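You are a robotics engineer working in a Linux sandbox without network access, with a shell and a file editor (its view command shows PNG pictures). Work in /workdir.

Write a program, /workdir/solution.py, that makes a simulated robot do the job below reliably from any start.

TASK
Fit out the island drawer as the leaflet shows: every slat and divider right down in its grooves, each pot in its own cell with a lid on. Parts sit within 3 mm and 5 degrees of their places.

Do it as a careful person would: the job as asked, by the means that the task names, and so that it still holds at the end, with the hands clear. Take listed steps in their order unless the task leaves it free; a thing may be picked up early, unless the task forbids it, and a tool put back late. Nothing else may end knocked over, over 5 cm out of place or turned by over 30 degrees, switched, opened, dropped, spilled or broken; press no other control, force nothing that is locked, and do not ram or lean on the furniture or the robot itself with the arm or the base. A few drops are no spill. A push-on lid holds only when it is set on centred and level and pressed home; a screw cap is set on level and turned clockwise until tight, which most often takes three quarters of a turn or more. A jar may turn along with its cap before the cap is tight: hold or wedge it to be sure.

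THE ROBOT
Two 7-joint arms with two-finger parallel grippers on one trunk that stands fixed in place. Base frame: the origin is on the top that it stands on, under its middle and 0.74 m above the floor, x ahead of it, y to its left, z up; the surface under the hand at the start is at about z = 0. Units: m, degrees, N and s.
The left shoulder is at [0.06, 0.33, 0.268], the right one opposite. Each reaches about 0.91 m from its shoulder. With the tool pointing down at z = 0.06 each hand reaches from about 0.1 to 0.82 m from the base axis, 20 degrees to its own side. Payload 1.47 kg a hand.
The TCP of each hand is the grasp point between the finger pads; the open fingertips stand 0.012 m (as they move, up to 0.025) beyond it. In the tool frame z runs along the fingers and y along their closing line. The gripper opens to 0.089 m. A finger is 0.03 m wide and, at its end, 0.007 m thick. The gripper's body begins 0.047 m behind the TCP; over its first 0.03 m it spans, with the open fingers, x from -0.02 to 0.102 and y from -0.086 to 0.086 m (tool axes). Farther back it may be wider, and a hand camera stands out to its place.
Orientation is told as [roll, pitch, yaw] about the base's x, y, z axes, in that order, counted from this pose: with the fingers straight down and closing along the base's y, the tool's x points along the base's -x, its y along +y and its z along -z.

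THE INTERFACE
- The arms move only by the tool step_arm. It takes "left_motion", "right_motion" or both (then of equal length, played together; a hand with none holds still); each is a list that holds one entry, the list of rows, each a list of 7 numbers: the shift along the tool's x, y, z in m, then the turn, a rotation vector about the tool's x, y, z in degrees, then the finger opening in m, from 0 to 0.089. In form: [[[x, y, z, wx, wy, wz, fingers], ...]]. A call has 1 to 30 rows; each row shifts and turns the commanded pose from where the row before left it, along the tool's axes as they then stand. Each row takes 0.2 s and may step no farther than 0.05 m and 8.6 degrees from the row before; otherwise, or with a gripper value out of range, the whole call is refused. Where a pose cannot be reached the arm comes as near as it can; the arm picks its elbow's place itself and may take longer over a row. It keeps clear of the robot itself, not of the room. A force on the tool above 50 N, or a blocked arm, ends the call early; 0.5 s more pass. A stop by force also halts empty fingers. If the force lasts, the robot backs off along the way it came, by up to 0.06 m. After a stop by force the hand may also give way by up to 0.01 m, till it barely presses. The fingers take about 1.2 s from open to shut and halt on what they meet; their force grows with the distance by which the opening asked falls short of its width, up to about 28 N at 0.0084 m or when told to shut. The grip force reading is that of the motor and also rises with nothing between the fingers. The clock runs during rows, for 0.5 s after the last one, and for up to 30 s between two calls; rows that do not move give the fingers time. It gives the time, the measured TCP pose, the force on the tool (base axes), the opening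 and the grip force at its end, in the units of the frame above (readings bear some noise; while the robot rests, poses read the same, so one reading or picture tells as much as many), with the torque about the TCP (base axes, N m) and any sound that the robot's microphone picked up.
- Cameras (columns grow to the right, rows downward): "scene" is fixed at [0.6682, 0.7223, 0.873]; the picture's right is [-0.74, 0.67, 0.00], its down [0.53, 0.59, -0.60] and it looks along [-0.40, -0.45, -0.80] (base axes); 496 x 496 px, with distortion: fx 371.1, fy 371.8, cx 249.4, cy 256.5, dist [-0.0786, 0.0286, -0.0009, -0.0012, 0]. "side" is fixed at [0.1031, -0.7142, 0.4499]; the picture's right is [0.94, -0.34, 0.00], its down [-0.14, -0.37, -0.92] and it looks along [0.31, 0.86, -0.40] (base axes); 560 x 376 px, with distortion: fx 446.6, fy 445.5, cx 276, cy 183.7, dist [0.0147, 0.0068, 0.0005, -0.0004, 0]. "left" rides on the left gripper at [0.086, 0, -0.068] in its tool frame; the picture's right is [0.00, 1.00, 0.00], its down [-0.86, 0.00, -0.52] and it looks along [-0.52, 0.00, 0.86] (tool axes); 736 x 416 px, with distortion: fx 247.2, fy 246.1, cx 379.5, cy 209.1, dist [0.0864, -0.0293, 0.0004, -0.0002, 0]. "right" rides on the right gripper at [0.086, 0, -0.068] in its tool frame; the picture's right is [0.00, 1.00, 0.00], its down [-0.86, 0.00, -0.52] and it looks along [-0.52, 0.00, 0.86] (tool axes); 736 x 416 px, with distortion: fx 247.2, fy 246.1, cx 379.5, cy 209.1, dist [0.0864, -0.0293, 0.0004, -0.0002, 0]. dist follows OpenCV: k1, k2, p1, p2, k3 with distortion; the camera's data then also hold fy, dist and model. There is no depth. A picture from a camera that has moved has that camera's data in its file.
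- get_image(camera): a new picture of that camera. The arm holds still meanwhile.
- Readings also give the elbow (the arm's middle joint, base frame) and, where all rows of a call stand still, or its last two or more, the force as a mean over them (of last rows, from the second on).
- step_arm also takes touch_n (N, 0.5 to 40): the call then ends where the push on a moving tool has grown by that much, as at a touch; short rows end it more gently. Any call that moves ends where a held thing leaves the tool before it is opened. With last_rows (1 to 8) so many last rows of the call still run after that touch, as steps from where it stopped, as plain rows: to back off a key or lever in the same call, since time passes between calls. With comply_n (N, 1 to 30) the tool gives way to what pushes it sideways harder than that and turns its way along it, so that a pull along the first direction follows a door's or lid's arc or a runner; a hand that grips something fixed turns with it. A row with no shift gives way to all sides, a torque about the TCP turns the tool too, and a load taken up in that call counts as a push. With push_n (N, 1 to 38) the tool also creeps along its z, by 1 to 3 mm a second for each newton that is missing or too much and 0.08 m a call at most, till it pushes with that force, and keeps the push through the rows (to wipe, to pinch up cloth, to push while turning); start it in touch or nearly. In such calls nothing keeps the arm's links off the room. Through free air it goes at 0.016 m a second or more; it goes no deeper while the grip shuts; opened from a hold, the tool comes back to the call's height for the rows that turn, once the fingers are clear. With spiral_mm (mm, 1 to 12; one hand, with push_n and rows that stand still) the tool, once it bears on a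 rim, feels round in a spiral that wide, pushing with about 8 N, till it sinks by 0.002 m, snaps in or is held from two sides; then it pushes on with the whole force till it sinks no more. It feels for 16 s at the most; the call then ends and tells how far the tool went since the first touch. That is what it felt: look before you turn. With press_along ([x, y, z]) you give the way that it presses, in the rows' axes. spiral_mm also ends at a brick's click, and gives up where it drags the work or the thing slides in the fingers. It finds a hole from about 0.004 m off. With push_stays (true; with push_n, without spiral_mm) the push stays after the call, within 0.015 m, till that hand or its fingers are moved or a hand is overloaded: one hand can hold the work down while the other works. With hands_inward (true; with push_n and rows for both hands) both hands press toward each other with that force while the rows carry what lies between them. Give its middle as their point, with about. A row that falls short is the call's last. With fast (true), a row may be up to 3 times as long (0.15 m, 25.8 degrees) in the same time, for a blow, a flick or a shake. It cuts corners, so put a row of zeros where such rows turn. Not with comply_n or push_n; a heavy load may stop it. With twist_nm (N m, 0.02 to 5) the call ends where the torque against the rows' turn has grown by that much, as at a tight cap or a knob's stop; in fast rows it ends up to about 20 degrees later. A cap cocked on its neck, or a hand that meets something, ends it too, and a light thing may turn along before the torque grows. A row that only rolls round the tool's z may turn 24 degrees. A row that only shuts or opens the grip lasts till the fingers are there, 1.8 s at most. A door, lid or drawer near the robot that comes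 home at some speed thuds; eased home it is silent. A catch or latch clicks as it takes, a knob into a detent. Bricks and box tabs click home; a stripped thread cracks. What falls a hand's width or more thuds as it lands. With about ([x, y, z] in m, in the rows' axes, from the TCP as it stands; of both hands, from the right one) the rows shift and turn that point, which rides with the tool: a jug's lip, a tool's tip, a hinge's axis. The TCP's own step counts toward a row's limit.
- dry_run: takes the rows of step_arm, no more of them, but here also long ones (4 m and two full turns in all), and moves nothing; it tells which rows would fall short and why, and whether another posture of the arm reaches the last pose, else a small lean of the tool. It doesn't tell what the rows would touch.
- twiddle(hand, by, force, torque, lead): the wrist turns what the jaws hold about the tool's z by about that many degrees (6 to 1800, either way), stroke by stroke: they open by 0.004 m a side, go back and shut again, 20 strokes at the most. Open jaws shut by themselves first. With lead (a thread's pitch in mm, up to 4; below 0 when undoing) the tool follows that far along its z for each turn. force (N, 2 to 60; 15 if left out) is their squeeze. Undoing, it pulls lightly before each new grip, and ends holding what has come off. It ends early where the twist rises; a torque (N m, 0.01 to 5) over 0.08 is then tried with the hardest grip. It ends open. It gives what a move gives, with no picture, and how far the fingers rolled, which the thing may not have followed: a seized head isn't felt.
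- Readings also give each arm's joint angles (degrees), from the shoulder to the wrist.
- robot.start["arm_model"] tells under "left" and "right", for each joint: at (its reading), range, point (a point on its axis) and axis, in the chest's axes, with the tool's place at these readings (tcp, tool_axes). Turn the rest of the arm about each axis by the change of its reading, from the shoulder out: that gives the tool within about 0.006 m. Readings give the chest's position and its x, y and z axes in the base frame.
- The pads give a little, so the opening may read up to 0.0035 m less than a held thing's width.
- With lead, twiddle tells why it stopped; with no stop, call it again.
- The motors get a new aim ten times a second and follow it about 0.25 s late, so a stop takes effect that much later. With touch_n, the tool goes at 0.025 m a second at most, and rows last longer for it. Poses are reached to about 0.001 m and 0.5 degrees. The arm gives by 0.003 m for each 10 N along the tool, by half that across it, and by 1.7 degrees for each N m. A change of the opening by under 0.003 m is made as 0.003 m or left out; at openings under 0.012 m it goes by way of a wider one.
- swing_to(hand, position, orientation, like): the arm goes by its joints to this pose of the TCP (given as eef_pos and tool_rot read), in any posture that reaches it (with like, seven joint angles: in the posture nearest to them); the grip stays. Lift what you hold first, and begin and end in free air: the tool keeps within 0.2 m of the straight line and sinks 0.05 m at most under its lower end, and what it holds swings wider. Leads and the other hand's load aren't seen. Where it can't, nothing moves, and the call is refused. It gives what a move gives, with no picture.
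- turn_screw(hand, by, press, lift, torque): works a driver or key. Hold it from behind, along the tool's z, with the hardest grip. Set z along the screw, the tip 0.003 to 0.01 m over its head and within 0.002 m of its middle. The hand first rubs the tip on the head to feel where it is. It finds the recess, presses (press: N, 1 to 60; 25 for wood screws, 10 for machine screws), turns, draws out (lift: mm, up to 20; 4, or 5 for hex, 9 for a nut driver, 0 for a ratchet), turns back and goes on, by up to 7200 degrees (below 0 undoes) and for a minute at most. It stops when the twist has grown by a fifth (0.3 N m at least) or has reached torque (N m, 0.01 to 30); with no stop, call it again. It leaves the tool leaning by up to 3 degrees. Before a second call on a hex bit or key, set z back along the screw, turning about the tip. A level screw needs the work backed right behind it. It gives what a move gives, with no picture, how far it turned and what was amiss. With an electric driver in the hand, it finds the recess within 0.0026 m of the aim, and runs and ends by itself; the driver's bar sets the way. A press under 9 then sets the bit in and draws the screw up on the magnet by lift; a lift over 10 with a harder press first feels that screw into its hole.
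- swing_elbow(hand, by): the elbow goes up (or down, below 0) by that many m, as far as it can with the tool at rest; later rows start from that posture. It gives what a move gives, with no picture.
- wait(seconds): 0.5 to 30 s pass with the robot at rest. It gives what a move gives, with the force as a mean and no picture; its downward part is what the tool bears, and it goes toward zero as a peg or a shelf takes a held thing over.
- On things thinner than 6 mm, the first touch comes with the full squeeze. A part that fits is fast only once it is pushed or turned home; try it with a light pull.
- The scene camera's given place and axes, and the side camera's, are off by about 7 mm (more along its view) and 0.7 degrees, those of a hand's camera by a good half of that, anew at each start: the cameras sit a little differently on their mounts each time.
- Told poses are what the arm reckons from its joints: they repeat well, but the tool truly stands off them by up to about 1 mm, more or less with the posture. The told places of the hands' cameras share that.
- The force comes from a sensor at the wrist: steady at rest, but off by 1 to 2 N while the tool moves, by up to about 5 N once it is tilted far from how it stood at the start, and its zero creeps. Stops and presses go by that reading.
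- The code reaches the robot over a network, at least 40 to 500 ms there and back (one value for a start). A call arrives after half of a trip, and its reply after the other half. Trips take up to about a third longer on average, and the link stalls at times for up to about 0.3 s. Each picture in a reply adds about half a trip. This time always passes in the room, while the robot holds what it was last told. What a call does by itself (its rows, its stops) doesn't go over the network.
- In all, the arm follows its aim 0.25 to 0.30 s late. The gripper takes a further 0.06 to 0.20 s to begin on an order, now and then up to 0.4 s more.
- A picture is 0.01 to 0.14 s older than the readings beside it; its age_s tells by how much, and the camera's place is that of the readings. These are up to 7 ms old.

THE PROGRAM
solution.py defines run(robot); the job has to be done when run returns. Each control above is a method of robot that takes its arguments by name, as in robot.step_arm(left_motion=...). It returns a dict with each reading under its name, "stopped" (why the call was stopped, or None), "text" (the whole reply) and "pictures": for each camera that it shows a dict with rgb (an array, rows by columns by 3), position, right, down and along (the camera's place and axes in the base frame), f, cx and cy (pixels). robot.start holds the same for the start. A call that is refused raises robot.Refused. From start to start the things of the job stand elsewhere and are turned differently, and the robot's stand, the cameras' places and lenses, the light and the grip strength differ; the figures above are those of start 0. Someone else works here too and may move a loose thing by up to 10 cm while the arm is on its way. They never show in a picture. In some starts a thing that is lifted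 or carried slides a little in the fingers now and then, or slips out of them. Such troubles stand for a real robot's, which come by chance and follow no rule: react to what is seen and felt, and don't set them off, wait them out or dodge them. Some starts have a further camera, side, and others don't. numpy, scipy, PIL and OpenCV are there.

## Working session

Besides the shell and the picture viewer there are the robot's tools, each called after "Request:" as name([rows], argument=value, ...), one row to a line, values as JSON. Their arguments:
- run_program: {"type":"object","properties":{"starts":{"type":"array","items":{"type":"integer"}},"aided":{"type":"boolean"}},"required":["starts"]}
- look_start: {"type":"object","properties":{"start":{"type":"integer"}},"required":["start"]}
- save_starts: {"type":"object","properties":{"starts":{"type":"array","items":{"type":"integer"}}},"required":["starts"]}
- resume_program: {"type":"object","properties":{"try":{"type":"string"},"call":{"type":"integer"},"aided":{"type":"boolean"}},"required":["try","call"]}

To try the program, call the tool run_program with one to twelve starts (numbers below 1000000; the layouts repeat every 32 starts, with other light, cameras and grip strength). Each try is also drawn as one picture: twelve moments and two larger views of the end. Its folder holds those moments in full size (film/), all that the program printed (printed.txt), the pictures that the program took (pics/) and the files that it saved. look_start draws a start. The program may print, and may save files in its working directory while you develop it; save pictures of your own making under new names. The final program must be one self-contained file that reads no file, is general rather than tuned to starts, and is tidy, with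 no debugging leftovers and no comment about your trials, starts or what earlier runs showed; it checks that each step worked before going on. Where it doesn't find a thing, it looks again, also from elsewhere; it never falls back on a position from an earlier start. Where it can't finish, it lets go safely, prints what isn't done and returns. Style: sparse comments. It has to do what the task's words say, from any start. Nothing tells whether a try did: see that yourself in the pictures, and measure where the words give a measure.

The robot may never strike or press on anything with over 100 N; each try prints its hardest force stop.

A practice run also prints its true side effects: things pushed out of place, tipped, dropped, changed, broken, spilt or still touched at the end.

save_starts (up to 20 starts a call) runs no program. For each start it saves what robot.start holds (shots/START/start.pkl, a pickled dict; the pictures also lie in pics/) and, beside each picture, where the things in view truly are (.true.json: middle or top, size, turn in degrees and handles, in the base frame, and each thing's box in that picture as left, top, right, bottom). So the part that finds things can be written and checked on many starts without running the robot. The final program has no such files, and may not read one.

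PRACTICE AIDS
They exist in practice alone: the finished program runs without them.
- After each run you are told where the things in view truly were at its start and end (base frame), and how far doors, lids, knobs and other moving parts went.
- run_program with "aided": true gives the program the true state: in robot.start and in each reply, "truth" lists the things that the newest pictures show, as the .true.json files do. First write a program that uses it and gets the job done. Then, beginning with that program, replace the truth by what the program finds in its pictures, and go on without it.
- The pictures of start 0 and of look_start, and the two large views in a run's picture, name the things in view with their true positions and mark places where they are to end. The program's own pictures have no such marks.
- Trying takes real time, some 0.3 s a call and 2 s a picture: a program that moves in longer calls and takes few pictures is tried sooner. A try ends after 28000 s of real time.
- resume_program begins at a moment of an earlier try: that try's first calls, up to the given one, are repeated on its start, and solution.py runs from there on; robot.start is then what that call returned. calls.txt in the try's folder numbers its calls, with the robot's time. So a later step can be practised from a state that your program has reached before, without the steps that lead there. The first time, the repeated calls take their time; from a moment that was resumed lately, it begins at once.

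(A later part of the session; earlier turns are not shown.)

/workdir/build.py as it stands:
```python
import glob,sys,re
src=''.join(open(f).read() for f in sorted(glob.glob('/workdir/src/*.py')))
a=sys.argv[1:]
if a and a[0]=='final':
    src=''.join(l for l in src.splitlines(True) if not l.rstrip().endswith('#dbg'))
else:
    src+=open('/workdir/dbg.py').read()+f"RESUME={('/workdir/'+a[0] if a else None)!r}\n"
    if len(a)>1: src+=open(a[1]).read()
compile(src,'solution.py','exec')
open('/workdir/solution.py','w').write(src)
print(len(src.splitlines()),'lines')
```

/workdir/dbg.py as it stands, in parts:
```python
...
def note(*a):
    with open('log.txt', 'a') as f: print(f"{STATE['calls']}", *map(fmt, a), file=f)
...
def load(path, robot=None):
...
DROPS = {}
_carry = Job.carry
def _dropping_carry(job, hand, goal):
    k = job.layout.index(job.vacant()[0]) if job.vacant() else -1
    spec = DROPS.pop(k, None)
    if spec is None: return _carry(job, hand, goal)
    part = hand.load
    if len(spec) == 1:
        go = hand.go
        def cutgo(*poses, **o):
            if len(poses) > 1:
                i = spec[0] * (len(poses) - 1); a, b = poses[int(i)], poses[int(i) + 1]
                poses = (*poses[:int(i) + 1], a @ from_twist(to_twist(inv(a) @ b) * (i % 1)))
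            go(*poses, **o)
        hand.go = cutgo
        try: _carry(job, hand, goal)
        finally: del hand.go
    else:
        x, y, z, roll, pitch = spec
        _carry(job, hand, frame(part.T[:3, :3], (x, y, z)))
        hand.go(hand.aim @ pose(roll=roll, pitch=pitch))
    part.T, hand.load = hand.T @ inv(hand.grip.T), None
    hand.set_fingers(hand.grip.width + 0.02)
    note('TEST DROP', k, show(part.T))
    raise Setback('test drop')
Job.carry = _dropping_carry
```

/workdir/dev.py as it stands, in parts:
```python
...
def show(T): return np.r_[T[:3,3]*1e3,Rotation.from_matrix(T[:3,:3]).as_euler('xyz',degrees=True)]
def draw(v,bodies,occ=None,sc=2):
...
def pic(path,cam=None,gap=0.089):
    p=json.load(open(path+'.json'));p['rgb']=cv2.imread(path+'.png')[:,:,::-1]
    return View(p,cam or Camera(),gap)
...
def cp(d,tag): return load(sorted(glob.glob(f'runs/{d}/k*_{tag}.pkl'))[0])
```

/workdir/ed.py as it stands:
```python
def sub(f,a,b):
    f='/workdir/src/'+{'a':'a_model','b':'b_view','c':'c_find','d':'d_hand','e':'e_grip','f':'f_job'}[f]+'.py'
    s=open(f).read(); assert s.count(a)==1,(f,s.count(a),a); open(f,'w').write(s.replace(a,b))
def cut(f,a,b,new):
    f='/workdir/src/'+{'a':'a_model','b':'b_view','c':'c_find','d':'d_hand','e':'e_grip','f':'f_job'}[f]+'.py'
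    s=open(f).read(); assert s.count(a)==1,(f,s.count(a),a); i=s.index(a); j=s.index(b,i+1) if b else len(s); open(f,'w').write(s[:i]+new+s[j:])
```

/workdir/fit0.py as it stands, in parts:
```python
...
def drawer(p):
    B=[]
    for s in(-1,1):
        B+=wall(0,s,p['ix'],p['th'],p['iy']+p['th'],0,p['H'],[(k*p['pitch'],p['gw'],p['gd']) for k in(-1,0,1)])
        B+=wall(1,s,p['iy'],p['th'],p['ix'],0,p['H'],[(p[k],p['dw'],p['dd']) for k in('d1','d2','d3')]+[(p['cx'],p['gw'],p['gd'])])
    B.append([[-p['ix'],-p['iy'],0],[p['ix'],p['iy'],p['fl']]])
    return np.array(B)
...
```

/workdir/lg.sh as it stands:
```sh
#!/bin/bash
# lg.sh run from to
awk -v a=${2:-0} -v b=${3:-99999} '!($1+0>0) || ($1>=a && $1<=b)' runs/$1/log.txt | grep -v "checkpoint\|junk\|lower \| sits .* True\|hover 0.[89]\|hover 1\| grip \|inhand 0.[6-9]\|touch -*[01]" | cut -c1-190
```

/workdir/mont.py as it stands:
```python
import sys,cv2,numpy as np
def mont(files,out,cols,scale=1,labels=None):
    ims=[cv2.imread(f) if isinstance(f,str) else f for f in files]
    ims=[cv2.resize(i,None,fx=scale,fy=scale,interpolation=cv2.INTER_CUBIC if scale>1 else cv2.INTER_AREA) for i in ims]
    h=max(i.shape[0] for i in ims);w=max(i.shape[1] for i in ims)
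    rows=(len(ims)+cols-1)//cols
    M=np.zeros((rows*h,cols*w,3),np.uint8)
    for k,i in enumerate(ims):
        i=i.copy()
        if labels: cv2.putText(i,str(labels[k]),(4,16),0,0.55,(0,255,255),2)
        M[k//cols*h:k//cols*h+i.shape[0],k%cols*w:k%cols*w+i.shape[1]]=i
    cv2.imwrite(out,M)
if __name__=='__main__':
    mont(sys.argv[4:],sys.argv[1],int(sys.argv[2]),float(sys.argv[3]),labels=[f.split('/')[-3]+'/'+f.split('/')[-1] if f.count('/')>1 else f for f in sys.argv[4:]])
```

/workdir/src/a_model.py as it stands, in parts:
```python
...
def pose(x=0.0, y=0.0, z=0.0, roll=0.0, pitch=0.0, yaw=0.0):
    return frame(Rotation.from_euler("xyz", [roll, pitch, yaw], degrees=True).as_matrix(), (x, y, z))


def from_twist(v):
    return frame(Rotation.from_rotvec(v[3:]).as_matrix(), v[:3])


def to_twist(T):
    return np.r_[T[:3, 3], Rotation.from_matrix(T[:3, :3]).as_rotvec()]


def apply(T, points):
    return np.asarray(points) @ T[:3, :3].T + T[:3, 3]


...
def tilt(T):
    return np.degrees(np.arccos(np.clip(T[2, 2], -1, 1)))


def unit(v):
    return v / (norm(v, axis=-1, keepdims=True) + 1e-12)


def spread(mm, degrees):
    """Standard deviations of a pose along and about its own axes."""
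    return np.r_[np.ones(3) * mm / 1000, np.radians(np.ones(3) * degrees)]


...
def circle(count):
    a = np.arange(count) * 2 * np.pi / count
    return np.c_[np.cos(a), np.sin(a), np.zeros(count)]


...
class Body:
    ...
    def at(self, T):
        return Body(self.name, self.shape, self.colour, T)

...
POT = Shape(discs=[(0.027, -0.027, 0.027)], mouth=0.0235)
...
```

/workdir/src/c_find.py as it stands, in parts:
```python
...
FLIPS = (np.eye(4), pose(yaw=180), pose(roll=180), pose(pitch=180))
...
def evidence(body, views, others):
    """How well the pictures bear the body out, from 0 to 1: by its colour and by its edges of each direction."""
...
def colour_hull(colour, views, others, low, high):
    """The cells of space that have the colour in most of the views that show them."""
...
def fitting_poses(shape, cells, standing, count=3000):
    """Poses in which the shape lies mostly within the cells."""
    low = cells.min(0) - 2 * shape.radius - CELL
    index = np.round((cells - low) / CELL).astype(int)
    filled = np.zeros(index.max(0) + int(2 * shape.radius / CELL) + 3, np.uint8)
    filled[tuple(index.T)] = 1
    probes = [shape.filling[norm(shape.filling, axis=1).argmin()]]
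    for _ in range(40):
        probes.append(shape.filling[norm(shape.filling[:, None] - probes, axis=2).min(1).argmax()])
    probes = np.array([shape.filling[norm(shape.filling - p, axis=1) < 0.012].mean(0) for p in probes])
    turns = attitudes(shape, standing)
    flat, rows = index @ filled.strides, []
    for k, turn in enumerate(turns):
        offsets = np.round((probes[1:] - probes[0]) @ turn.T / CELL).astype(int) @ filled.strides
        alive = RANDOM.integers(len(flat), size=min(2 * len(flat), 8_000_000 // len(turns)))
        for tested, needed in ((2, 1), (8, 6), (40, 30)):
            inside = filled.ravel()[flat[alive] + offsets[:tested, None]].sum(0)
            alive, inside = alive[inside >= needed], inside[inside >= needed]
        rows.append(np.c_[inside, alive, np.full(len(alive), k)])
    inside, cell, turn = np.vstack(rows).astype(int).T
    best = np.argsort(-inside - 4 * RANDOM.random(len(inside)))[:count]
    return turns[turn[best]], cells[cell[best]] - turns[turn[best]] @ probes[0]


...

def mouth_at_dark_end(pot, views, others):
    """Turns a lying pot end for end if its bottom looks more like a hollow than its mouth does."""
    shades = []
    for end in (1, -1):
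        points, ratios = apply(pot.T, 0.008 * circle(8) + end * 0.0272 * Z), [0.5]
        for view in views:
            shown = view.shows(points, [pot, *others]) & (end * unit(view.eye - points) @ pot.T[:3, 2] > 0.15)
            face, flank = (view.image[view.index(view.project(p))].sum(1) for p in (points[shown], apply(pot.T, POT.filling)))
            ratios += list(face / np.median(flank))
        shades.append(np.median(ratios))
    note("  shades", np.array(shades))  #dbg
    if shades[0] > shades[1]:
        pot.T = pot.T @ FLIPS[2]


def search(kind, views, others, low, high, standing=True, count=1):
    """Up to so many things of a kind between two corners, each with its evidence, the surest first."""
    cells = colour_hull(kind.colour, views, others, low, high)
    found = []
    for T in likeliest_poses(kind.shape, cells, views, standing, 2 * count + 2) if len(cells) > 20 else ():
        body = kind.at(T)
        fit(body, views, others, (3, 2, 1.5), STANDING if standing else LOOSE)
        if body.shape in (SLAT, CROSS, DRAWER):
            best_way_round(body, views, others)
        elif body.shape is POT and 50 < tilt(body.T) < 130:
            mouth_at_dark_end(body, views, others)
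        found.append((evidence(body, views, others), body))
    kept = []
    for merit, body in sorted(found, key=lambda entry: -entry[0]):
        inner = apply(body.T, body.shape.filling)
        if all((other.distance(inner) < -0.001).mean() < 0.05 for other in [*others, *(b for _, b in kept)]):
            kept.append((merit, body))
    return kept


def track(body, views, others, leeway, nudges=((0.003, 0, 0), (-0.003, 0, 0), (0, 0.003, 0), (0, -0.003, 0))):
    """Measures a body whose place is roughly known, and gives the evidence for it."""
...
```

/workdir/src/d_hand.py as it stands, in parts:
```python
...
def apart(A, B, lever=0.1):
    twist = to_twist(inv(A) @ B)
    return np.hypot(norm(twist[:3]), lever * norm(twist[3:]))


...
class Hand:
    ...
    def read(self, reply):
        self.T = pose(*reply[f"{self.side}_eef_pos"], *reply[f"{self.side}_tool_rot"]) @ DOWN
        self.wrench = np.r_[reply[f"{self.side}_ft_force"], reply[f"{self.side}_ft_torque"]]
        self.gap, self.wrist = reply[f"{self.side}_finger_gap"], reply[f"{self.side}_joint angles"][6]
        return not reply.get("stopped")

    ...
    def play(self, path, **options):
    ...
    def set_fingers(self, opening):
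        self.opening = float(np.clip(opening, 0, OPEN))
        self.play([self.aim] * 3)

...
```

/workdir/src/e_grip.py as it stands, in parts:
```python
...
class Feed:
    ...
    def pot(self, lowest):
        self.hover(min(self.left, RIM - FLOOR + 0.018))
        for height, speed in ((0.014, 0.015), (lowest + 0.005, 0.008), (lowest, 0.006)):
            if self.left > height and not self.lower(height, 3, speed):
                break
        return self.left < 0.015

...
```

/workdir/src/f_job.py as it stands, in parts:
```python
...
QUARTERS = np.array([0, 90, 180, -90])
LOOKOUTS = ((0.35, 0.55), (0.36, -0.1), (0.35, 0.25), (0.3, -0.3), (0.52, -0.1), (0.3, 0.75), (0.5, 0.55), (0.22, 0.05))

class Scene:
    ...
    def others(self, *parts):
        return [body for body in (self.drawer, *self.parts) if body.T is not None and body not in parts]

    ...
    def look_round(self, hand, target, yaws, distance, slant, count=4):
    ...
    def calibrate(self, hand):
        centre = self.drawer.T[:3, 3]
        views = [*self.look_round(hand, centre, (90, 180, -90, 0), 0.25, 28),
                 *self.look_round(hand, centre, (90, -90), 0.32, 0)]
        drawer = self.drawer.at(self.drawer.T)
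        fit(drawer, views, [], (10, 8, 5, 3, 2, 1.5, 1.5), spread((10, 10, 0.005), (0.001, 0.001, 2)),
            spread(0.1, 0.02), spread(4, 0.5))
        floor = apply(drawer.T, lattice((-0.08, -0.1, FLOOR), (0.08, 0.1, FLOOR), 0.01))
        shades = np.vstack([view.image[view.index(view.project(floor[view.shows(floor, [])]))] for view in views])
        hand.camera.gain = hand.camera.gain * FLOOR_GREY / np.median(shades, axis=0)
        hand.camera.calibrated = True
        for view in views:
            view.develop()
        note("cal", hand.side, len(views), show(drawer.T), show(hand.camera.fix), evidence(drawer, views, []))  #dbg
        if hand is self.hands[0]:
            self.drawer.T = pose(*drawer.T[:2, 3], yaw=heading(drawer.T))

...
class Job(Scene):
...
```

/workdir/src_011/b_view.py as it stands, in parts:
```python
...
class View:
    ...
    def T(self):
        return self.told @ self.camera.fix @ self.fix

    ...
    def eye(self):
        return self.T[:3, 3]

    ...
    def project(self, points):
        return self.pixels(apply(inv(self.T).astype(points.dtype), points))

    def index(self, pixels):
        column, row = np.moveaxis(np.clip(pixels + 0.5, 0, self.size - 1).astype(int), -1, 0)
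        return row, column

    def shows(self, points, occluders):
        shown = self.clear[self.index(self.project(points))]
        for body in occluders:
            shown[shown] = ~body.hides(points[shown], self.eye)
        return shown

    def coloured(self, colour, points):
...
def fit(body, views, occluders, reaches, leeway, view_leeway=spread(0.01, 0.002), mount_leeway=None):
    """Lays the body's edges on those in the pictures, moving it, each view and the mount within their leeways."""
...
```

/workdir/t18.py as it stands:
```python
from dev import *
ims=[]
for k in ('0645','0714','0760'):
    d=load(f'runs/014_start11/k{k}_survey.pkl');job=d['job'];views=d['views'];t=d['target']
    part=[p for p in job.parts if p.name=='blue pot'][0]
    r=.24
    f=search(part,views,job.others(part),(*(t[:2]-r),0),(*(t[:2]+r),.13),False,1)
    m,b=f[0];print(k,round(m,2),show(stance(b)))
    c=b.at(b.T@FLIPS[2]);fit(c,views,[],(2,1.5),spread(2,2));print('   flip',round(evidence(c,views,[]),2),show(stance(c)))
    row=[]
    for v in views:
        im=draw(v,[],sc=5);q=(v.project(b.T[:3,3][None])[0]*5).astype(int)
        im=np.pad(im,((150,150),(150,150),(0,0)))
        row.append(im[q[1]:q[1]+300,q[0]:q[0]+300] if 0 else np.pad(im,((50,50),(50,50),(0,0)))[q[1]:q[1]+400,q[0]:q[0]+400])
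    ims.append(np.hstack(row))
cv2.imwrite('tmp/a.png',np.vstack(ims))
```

```bash
cd /workdir && cat > t19.py <<'E'
from dev import *
R={}
for s in (12,14,15,17,18,19,20,21,26,27,28,29):
    d=f'runs/015_start{s}'
    job=cp(f'015_start{s}','cp0')
    for h in job.hands:
        fs=[f for f in sorted(glob.glob(f'{d}/pics/*_{h.side}.json'),key=lambda f:int(f.split('/')[-1].split('_')[0])) if '/000_' not in f]
        cam=h.camera;cam.calibrated=False
        V=[pic(f[:-5],cam) for f in fs[h.side=='left':][:10]]
        for name,views,m in (('old',V[:6],(4,.5)),('prior',V[:6],(1.5,.1)),('shift',V,(4,.5)),('both',V,(1.5,.1))):
            cam.fix=np.eye(4)
            for v in views:v.fix=np.eye(4)
            b2=job.drawer.at(job.drawer.T@pose(.002,.003,yaw=.4))
            fit(b2,views,[],(10,8,5,3,2,1.5,1.5),spread((10,10,.005),(.001,.001,2)),spread(.1,.02),spread(*m))
            e=show(b2.T)[[0,1,5]]-(370 if s in(14,29) else 320,250,0)
            R.setdefault((h.side,name),[]).append(e)
for k,v in R.items(): print(k,np.sqrt((np.array(v)**2).mean(0)),np.array(v)[:,2])
E
python3 t19.py; cat > t20.py <<'E'
from dev import *
d=load('runs/015_start26/k0067_survey.pkl');job=d['job'];views=d['views'];t=d['target']
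part=[p for p in job.parts if p.name=='yellow pot'][0]
r=.3
cells=colour_hull('yellow',views,[],(*(t[:2]-r),0),(*(t[:2]+r),.1));print(len(cells),cells.min(0),cells.max(0))
tr=part.at(pose(.317,-.108,.027));print(track(tr,views,[],spread(2,1)),show(tr.T))
for z in (.004,.012,.02,.03,.04,.05): print(z,[v.coloured('yellow',tr.T[:3,3]*(1,1,0)+.024*circle(40)+z*Z).mean() for v in views])
for i in range(3):
  for st in (True,False): print(st,len(fitting_poses(POT,cells,st)[0]),[(round(m,2),show(b.T)) for m,b in search(part,views,job.others(part),(*(t[:2]-r),0),(*(t[:2]+r),.1),st,1)])
row=[]
for v in views:
    im=draw(v,[],sc=3);mk=cv2.resize(v.maps['yellow'].astype(np.uint8),None,fx=3,fy=3);cv2.drawContours(im,cv2.findContours(mk,1,1)[0],-1,(255,0,0));q=(v.project(tr.T[:3,3][None])[0]*3).astype(int)
    row.append(np.pad(im,((125,125),(125,125),(0,0)))[q[1]:q[1]+250,q[0]:q[0]+250])
cv2.imwrite('tmp/a.png',np.hstack(row))
E
python3 t20.py
```

```text
2080 [ 0.29 -0.14  0.  ] [ 0.34 -0.08  0.1 ]
0.8395227695648246 [ 317.72 -109.57   26.83    0.01   -0.12    0.  ]
0.004 [np.float64(0.8), np.float64(0.575), np.float64(0.4), np.float64(0.575)]
0.012 [np.float64(1.0), np.float64(0.575), np.float64(0.4), np.float64(0.625)]
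0.02 [np.float64(1.0), np.float64(0.65), np.float64(0.475), np.float64(0.65)]
0.03 [np.float64(1.0), np.float64(0.8), np.float64(0.6), np.float64(0.925)]
0.04 [np.float64(1.0), np.float64(0.8), np.float64(0.675), np.float64(1.0)]
0.05 [np.float64(1.0), np.float64(0.725), np.float64(0.675), np.float64(1.0)]
True 7 [(np.float64(0.84), array([ 317.71, -109.58,   26.84,   -0.01,   -0.09,    4.14]))]
False 36 [(np.float64(0.83), array([ 317.74, -109.59,   26.83,   -0.04,   -0.15,    2.17]))]
True 1 [(np.float64(0.83), array([ 317.72, -109.58,   26.84,    0.  ,   -0.1 ,   -5.38]))]
False 30 [(np.float64(0.84), array([ 317.74, -109.58,   26.83,   -0.04,   -0.17,    7.26]))]
True 5 [(np.float64(0.85), array([ 317.71, -109.58,   26.84,    0.01,   -0.1 ,  -12.94]))]
False 36 [(np.float64(0.84), array([ 317.73, -109.59,   26.83,   -0.04,   -0.13,    4.06]))]Traceback (most recent call last):
  File "/workdir/t19.py", line 6, in <module>
    for h in job.hands:
             ^^^^^^^^^
AttributeError: 'dict' object has no attribute 'hands'
```

View /workdir/tmp/a.png

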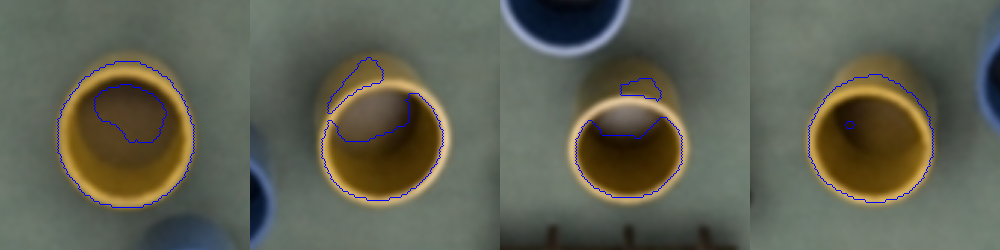

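```bash
cd /workdir && sed -i "s/'cp0')/'cp0')['job']/" t19.py && python3 t19.py; cat runs/01[345]_*/log.txt | grep "junk" | sed 's/^[0-9]* *junk //' | awk '{for(i=1;i<=NF;i++) if($i=="True"||$i=="False") if ($(i+1)>=0.55) print $(i+1),$0}' | sort -r | cut -c1-120 | head -14;  cat runs/01[345]_*/log.txt | grep "found" | sed 's/^[0-9]* *found //' | awk '{for(i=1;i<=NF;i++) if($i=="True"||$i=="False") if ($(i+1)<0.76) print $(i+1),$0}' | sort | cut -c1-120 | head -14
```

```text
('left', 'old') [0.7  0.63 0.38] [-0.07 -0.13 -0.    0.06  0.13 -0.08 -0.11  0.01  0.14  0.15  1.27 -0.13]
('left', 'prior') [0.7  0.63 0.31] [-0.25 -0.18 -0.07 -0.05 -0.01 -0.02 -0.28  0.14  0.42  0.3   0.82 -0.14]
('left', 'shift') [0.7  0.66 0.08] [ 0.   -0.21 -0.03 -0.05  0.02  0.02  0.02  0.01  0.04 -0.11  0.01 -0.08]
('left', 'both') [0.7  0.66 0.08] [-0.02 -0.21 -0.04 -0.05  0.01  0.02  0.    0.02  0.07 -0.08  0.05 -0.08]
('right', 'old') [0.59 0.47 0.16] [ 0.02  0.31 -0.16 -0.05  0.06 -0.03  0.14  0.1   0.2   0.   -0.32  0.07]
('right', 'prior') [0.59 0.47 0.19] [-0.06 -0.18 -0.33  0.13 -0.28 -0.05 -0.26  0.29  0.15 -0.07  0.03  0.05]
('right', 'shift') [0.58 0.48 0.07] [-0.01  0.09 -0.01 -0.03  0.04  0.04  0.12  0.03 -0.08  0.03 -0.16  0.07]
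('right', 'both') [0.58 0.48 0.06] [-0.01  0.06 -0.03 -0.01  0.01  0.03  0.09  0.04 -0.07  0.02 -0.14  0.06]
0.62 white pot False 0.62 [587.4 407.3 32.8 -13.7 55.5 -22.1] true[-227.4 -388.3 -5.8]
0.59 white pot False 0.59 [579.7 489.9 35.8 19.7 54.4 20.4] true[-260.7 -484.9 -8.8]
0.58 white pot False 0.58 [551.3 422.0 38.0 -12.4 61.1 -10.4] true[-256.3 -421.0 -11.0]
0.57 white pot True 0.57 [596.7 509.3 28.9 0.41 0.14 -2.17] true[-277.7 -504.3 -1.9]
0.55 white pot True 0.55 [580.8 401.0 28.8 -0.2 -0.16 5.9] true[-281.8 -382.0 -1.8]
0.73 blue pot False 0.73 [349.5 -202.0 23.0 -179.7 0.21 -177.9] true[-0.5 2 4] tilt180
```

```bash
cd /workdir && cat > e1.py <<'E'
from ed import *
cut('f','''        views = [*self.look_round(hand, centre, (90, 180''','''        drawer = self.drawer.at(self.drawer.T)
''','''        views = self.look_round(hand, centre, (90, 180, -90, 0), 0.25, 28)
        for aside, yaw in zip((0.2 * Y, 0.12 * X, -0.22 * Y, -0.06 * X), QUARTERS):
            views += self.look_round(hand, centre + aside, [yaw], 0.32, 0)
''')
sub('f','((0.35, 0.55), (0.36, -0.1), ','((0.36, -0.1), (0.35, 0.55), ')
cut('c','def mouth_at_dark_end','def search(','''def mouth_mistaken(pot, views, others):
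    """Tells whether a pot's mouth is at its other end. It shows by an inner edge if it is up, else by being dark."""
    if abs(pot.T[2, 2]) > 0.6:
        return pot.T[2, 2] < 0 and evidence(pot.at(pot.T @ FLIPS[2]), views, others) > evidence(pot, views, others) - 0.08
    shades = []
    for end in (1, -1):
        points, ratios = apply(pot.T, 0.008 * circle(8) + end * 0.0272 * Z), [0.5]
        for view in views:
            shown = view.shows(points, [pot, *others]) & (end * unit(view.eye - points) @ pot.T[:3, 2] > 0.15)
            face, flank = (view.image[view.index(view.project(p))].sum(1) for p in (points[shown], apply(pot.T, POT.filling)))
            ratios += list(face / np.median(flank))
        shades.append(np.median(ratios))
    return shades[0] > shades[1]


''')
sub('c','''        elif body.shape is POT and 50 < tilt(body.T) < 130:
            mouth_at_dark_end(body, views, others)
''','''        elif body.shape is POT and mouth_mistaken(body, views, others):
            body.T = body.T @ FLIPS[2]
''')
sub('c','in ((2, 1), (8, 6), (40, 30)):','in ((8, 3), (40, 22)) if shape.round and standing else ((2, 1), (8, 6), (40, 30)):')
E
python3 e1.py && python3 t18.py && python3 t20.py | tail -2; ./lg.sh 015_start17 435 700 | cut -c1-150; ./lg.sh 015_start26 575 612 | cut -c1-150; grep "^59[0-4] " runs/015_start26/log.txt
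```

```text
0645 0.87 [547.26 760.12  26.35   0.    89.46  21.47]
   flip 0.86 [ 547.23  760.12   26.39 -180.     89.5    21.49]
0714 0.84 [ 542.26  779.16   24.81  180.     89.05 -158.48]
   flip 0.87 [ 542.25  779.16   24.84   -0.     89.01 -158.48]
0760 0.74 [ 349.51 -201.91   23.18  180.      0.32   94.32]
   flip 0.57 [ 349.59 -201.88   22.78    0.      0.      0.  ]
True 81 [(np.float64(0.84), array([ 317.71, -109.59,   26.83,   -0.01,   -0.09,   -7.86]))]
False 35 [(np.float64(0.83), array([ 317.74, -109.6 ,   26.83,   -0.02,   -0.17,   -6.67]))]
439  hover 0.73 [-0.04 -0.59 0.05 -0.01 0.01 -0] true[0.3 0.7 0.2]
443 STOP stopped in row 8 (left hand): the held thing left the tool; the commanded pose is now the measured one
444 SETBACK it slipped out of the fingers [382.7 12.6 134.0 179.8 -0.1 15.1] true[0 0.5 -70.4]
458   shades [0.66 0.5]
458   shades [0.66 0.5]
458 found red pot False 0.78 [393.6 -54.1 27.4 101.1 88.0 19.3] true[-0.6 1.1 -0.4] tilt90
458 HANDOVER red pot right [393.6 -54.1 27.4 -180.0 89.6 98.2] [392.2 -44.3 39.8 0 0.38 -81.8] 0.054 [370.0 0 240.0 0 45.0 90.0] [0 0 36.4 0 0 0]
469 STOP stopped in row 12 (right hand): the held thing left the tool; the commanded pose is now the measured one
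469 SOUND ['heard: thud']
470 SETBACK it slipped out of the fingers [392.1 -44.1 147.6 179.9 2 98.6] true[-0.6 1.1 -108.1] tilt90
483   shades [0.78 0.5]
483 found red pot False 0.76 [407.7 -68.3 25.6 -73.6 80.5 -156.7] true[-0.7 1.3 1.4] tilt90
483 HANDOVER red pot right [407.7 -68.3 25.6 -0 87.3 -82.8] [406.4 -57.8 37.5 -0 -2.67 -82.8] 0.054 [370.0 0 240.0 0 45.0 90.0] [0 0 36.4 0 0 0]
486  hover 0.79 [-0.73 -0.13 -0.82 -0.39 0.65 -0] true[-0.4 0.5 0.7] tilt90
506 ASIDE [372.9 -1.73 27.0 0 0 90.0]
529 found red pot True 0.96 [372.9 -2.88 27.2 -0.08 -0.04 -2] true[0.1 -0.1 -0.2]
529 == 11 red pot left [372.9 -2.88 27.2 -0.08 -0.04 -2] [0 0 36.4 0 0 -150.0] 0.007 0
537  hover 0.76 [0.09 -0.38 -0.22 -0 0.01 -0] true[0 0.3 -0]
558 == 12 yellow pot left [316.4 -82.5 27.6 -0.58 0.35 -0] [0 0 36.4 0 0 -150.0] 0.007 0
561  hover 0.64 [0.31 -0.42 -0.02 -0 0.01 -0] true[0.3 1 -0.6]
564  hover 0.74 [0.25 -0.32 -0.23 -0.01 0.02 -0] true[0.3 0.9 -0.4]
586 == 13 lid left [498.0 -8.27 13.8 -0.05 -0.44 0] [0 0 25.8 0 0 -150.0] 0.007 0
599  inhand 0.52 [1.27 0.4 0.53 -0.11 0.18 -0] true[-0.4 0.1 -0.7] 0.0156
612 == 14 lid left [333.6 -210.9 14.4 -0.01 -0.57 -0] [0 0 25.8 0 0 -150.0] 0.007 0
625  inhand 0.58 [1.06 0.7 0.18 -0.08 0.08 -0] true[-0.5 -0.1 -1.5] 0.0152
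638 == 15 lid right [422.7 -218.1 13.9 0.19 -0.35 -0] [0 0 25.8 0 0 -150.0] 0.007 0
650 STOP stopped in row 14 (right hand): the held thing left the tool; the commanded pose is now the measured one
650 SOUND ['heard: thud']
651 SETBACK it slipped out of the fingers [483.0 34.9 149.4 -179.8 0.1 30.1] true[-60.7 254.2 -53.4]
664 found lid True 0.92 [477.6 -19.8 13.5 0.06 0 0.37] true[0.4 0.8 -0.5]
581 == 13 lid left [512.4 12.1 13.1 -0.32 -0.71 0] [0 0 25.8 0 0 -75.0] 0.007 0
589  hover 0.78 [0.46 1.16 -0.04 -0 -0.01 0] true[-0.9 0.8 -0.1]
594 SETBACK the fingers missed it [512.9 13.2 84.2 -179.9 0 104.9] true[-0.9 0.8 -0.1]
608 found lid True 0.95 [525.8 80.4 12.9 0.02 -0.08 12.9] true[-0.8 0.6 0.1]
608 == 13 lid left [525.8 80.4 12.9 0.02 -0.08 12.9] [0 0 25.8 0 0 105.0] 0.007 0
592  grip 0 [-0.05 0.42 0.39]
594 SETBACK the fingers missed it [512.9 13.2 84.2 -179.9 0 104.9] true[-0.9 0.8 -0.1]
```

```bash
cd /workdir && python3 - <<'E'
s=open('dbg.py').read()
i=s.index("    if len(spec) == 1:"); j=s.index("    else:\n        x, y, z")
s=s[:i]+'''    if len(spec) == 1:
        go = hand.go
        def cutgo(*poses, **o):
            if len(poses) == 1: return go(*poses, **o)
            path = []
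            for a, b in zip([hand.aim, *poses], poses):
                n = max(1, int(np.ceil(apart(a, b, 0.17) / 0.024)))
                path += [a @ from_twist(to_twist(inv(a) @ b) * (q + 1) / n) for q in range(n)]
            i = max(1, int(spec[0] * (len(path) - 2)))
            for q in range(0, i, 30): hand.play(path[q:min(q + 30, i)])
            hand.opening = hand.grip.width + 0.008
            hand.play(path[i:i + 3])
            note('TEST DROP', k, show(hand.T @ inv(hand.grip.T)))
            hand.set_fingers(0)
        hand.go = cutgo
        try: _carry(job, hand, goal)
        finally: del hand.go
        return _carry(job, hand, goal)
'''+s[j:]
open('dbg.py','w').write(s)
s=open('build.py').read()
s=s.replace('''    src+=open('/workdir/dbg.py').read()+f"RESUME={('/workdir/'+a[0] if a else None)!r}\\n"
    if len(a)>1: src+=open(a[1]).read()''','''    k=[x for x in a if x.endswith('.pkl')]
    src+=open('/workdir/dbg.py').read()+f"RESUME={('/workdir/'+k[0] if k else None)!r}\\n"
    src+=''.join(open(x).read() for x in a if x.endswith('.py'))''')
open('build.py','w').write(s)
E
cat > x4.py <<'E'
_prep = Job.prepare
def _p(job):
    r = np.random.default_rng(int(abs(job.hands[0].T[:3, 3].sum() + job.hands[1].T[:3, 3].sum()) * 1e5) + SEED)
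    DROPS.update({int(k): (r.uniform(0.15, 1),) for k in [r.integers(0, 4), *r.choice(range(4, 9), 2, replace=False), *r.choice(range(9, 13), 2, replace=False), *r.choice(range(13, 17), 2, replace=False)]})
    _prep(job)
Job.prepare = _p
SEED = 0
E
cat > drops.py <<'E'
import sys,glob,re
for d in sorted(glob.glob(f'runs/{sys.argv[1]}_*'),key=lambda d:int(d.split('start')[1])):
    out=[];on=False
    for l in open(d+'/log.txt'):
        w=l.split()
        if len(w)<2: continue
        if w[1]=='TEST': out.append(f'\n  {w[0]} drop#{w[3]}');on=True
        elif w[1]=='SETBACK':
            t=l.split('[')[0].split(None,2)[2].strip()
            if not(on and 'slipped' in t): out.append(w[0]+':'+t.replace('the fingers ','').replace('it ','')[:18])
            on=False
        elif w[1] in('RESTAGE','HANDOVER','NUDGE','UNSEAT'): out.append(w[0]+w[1][0])
        elif w[1]=='ASIDE' and w[2]=='False': out.append('nospot')
        elif w[1]=='sits' and w[3]=='False': out.append('!'+w[2])
        elif w[1]=='STOP' and 'held thing' not in l: out.append(w[0]+'STOP')
        elif w[1]=='CRASH': out.append('CRASH')
        elif w[1]=='END': out.append('END '+w[0])
    print(d[9:],open(d+'/printed.txt').read().strip().split('\n')[-1][:40],' '.join(out))
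E
python3 build.py x4.py
```

```text
1629 lines
```

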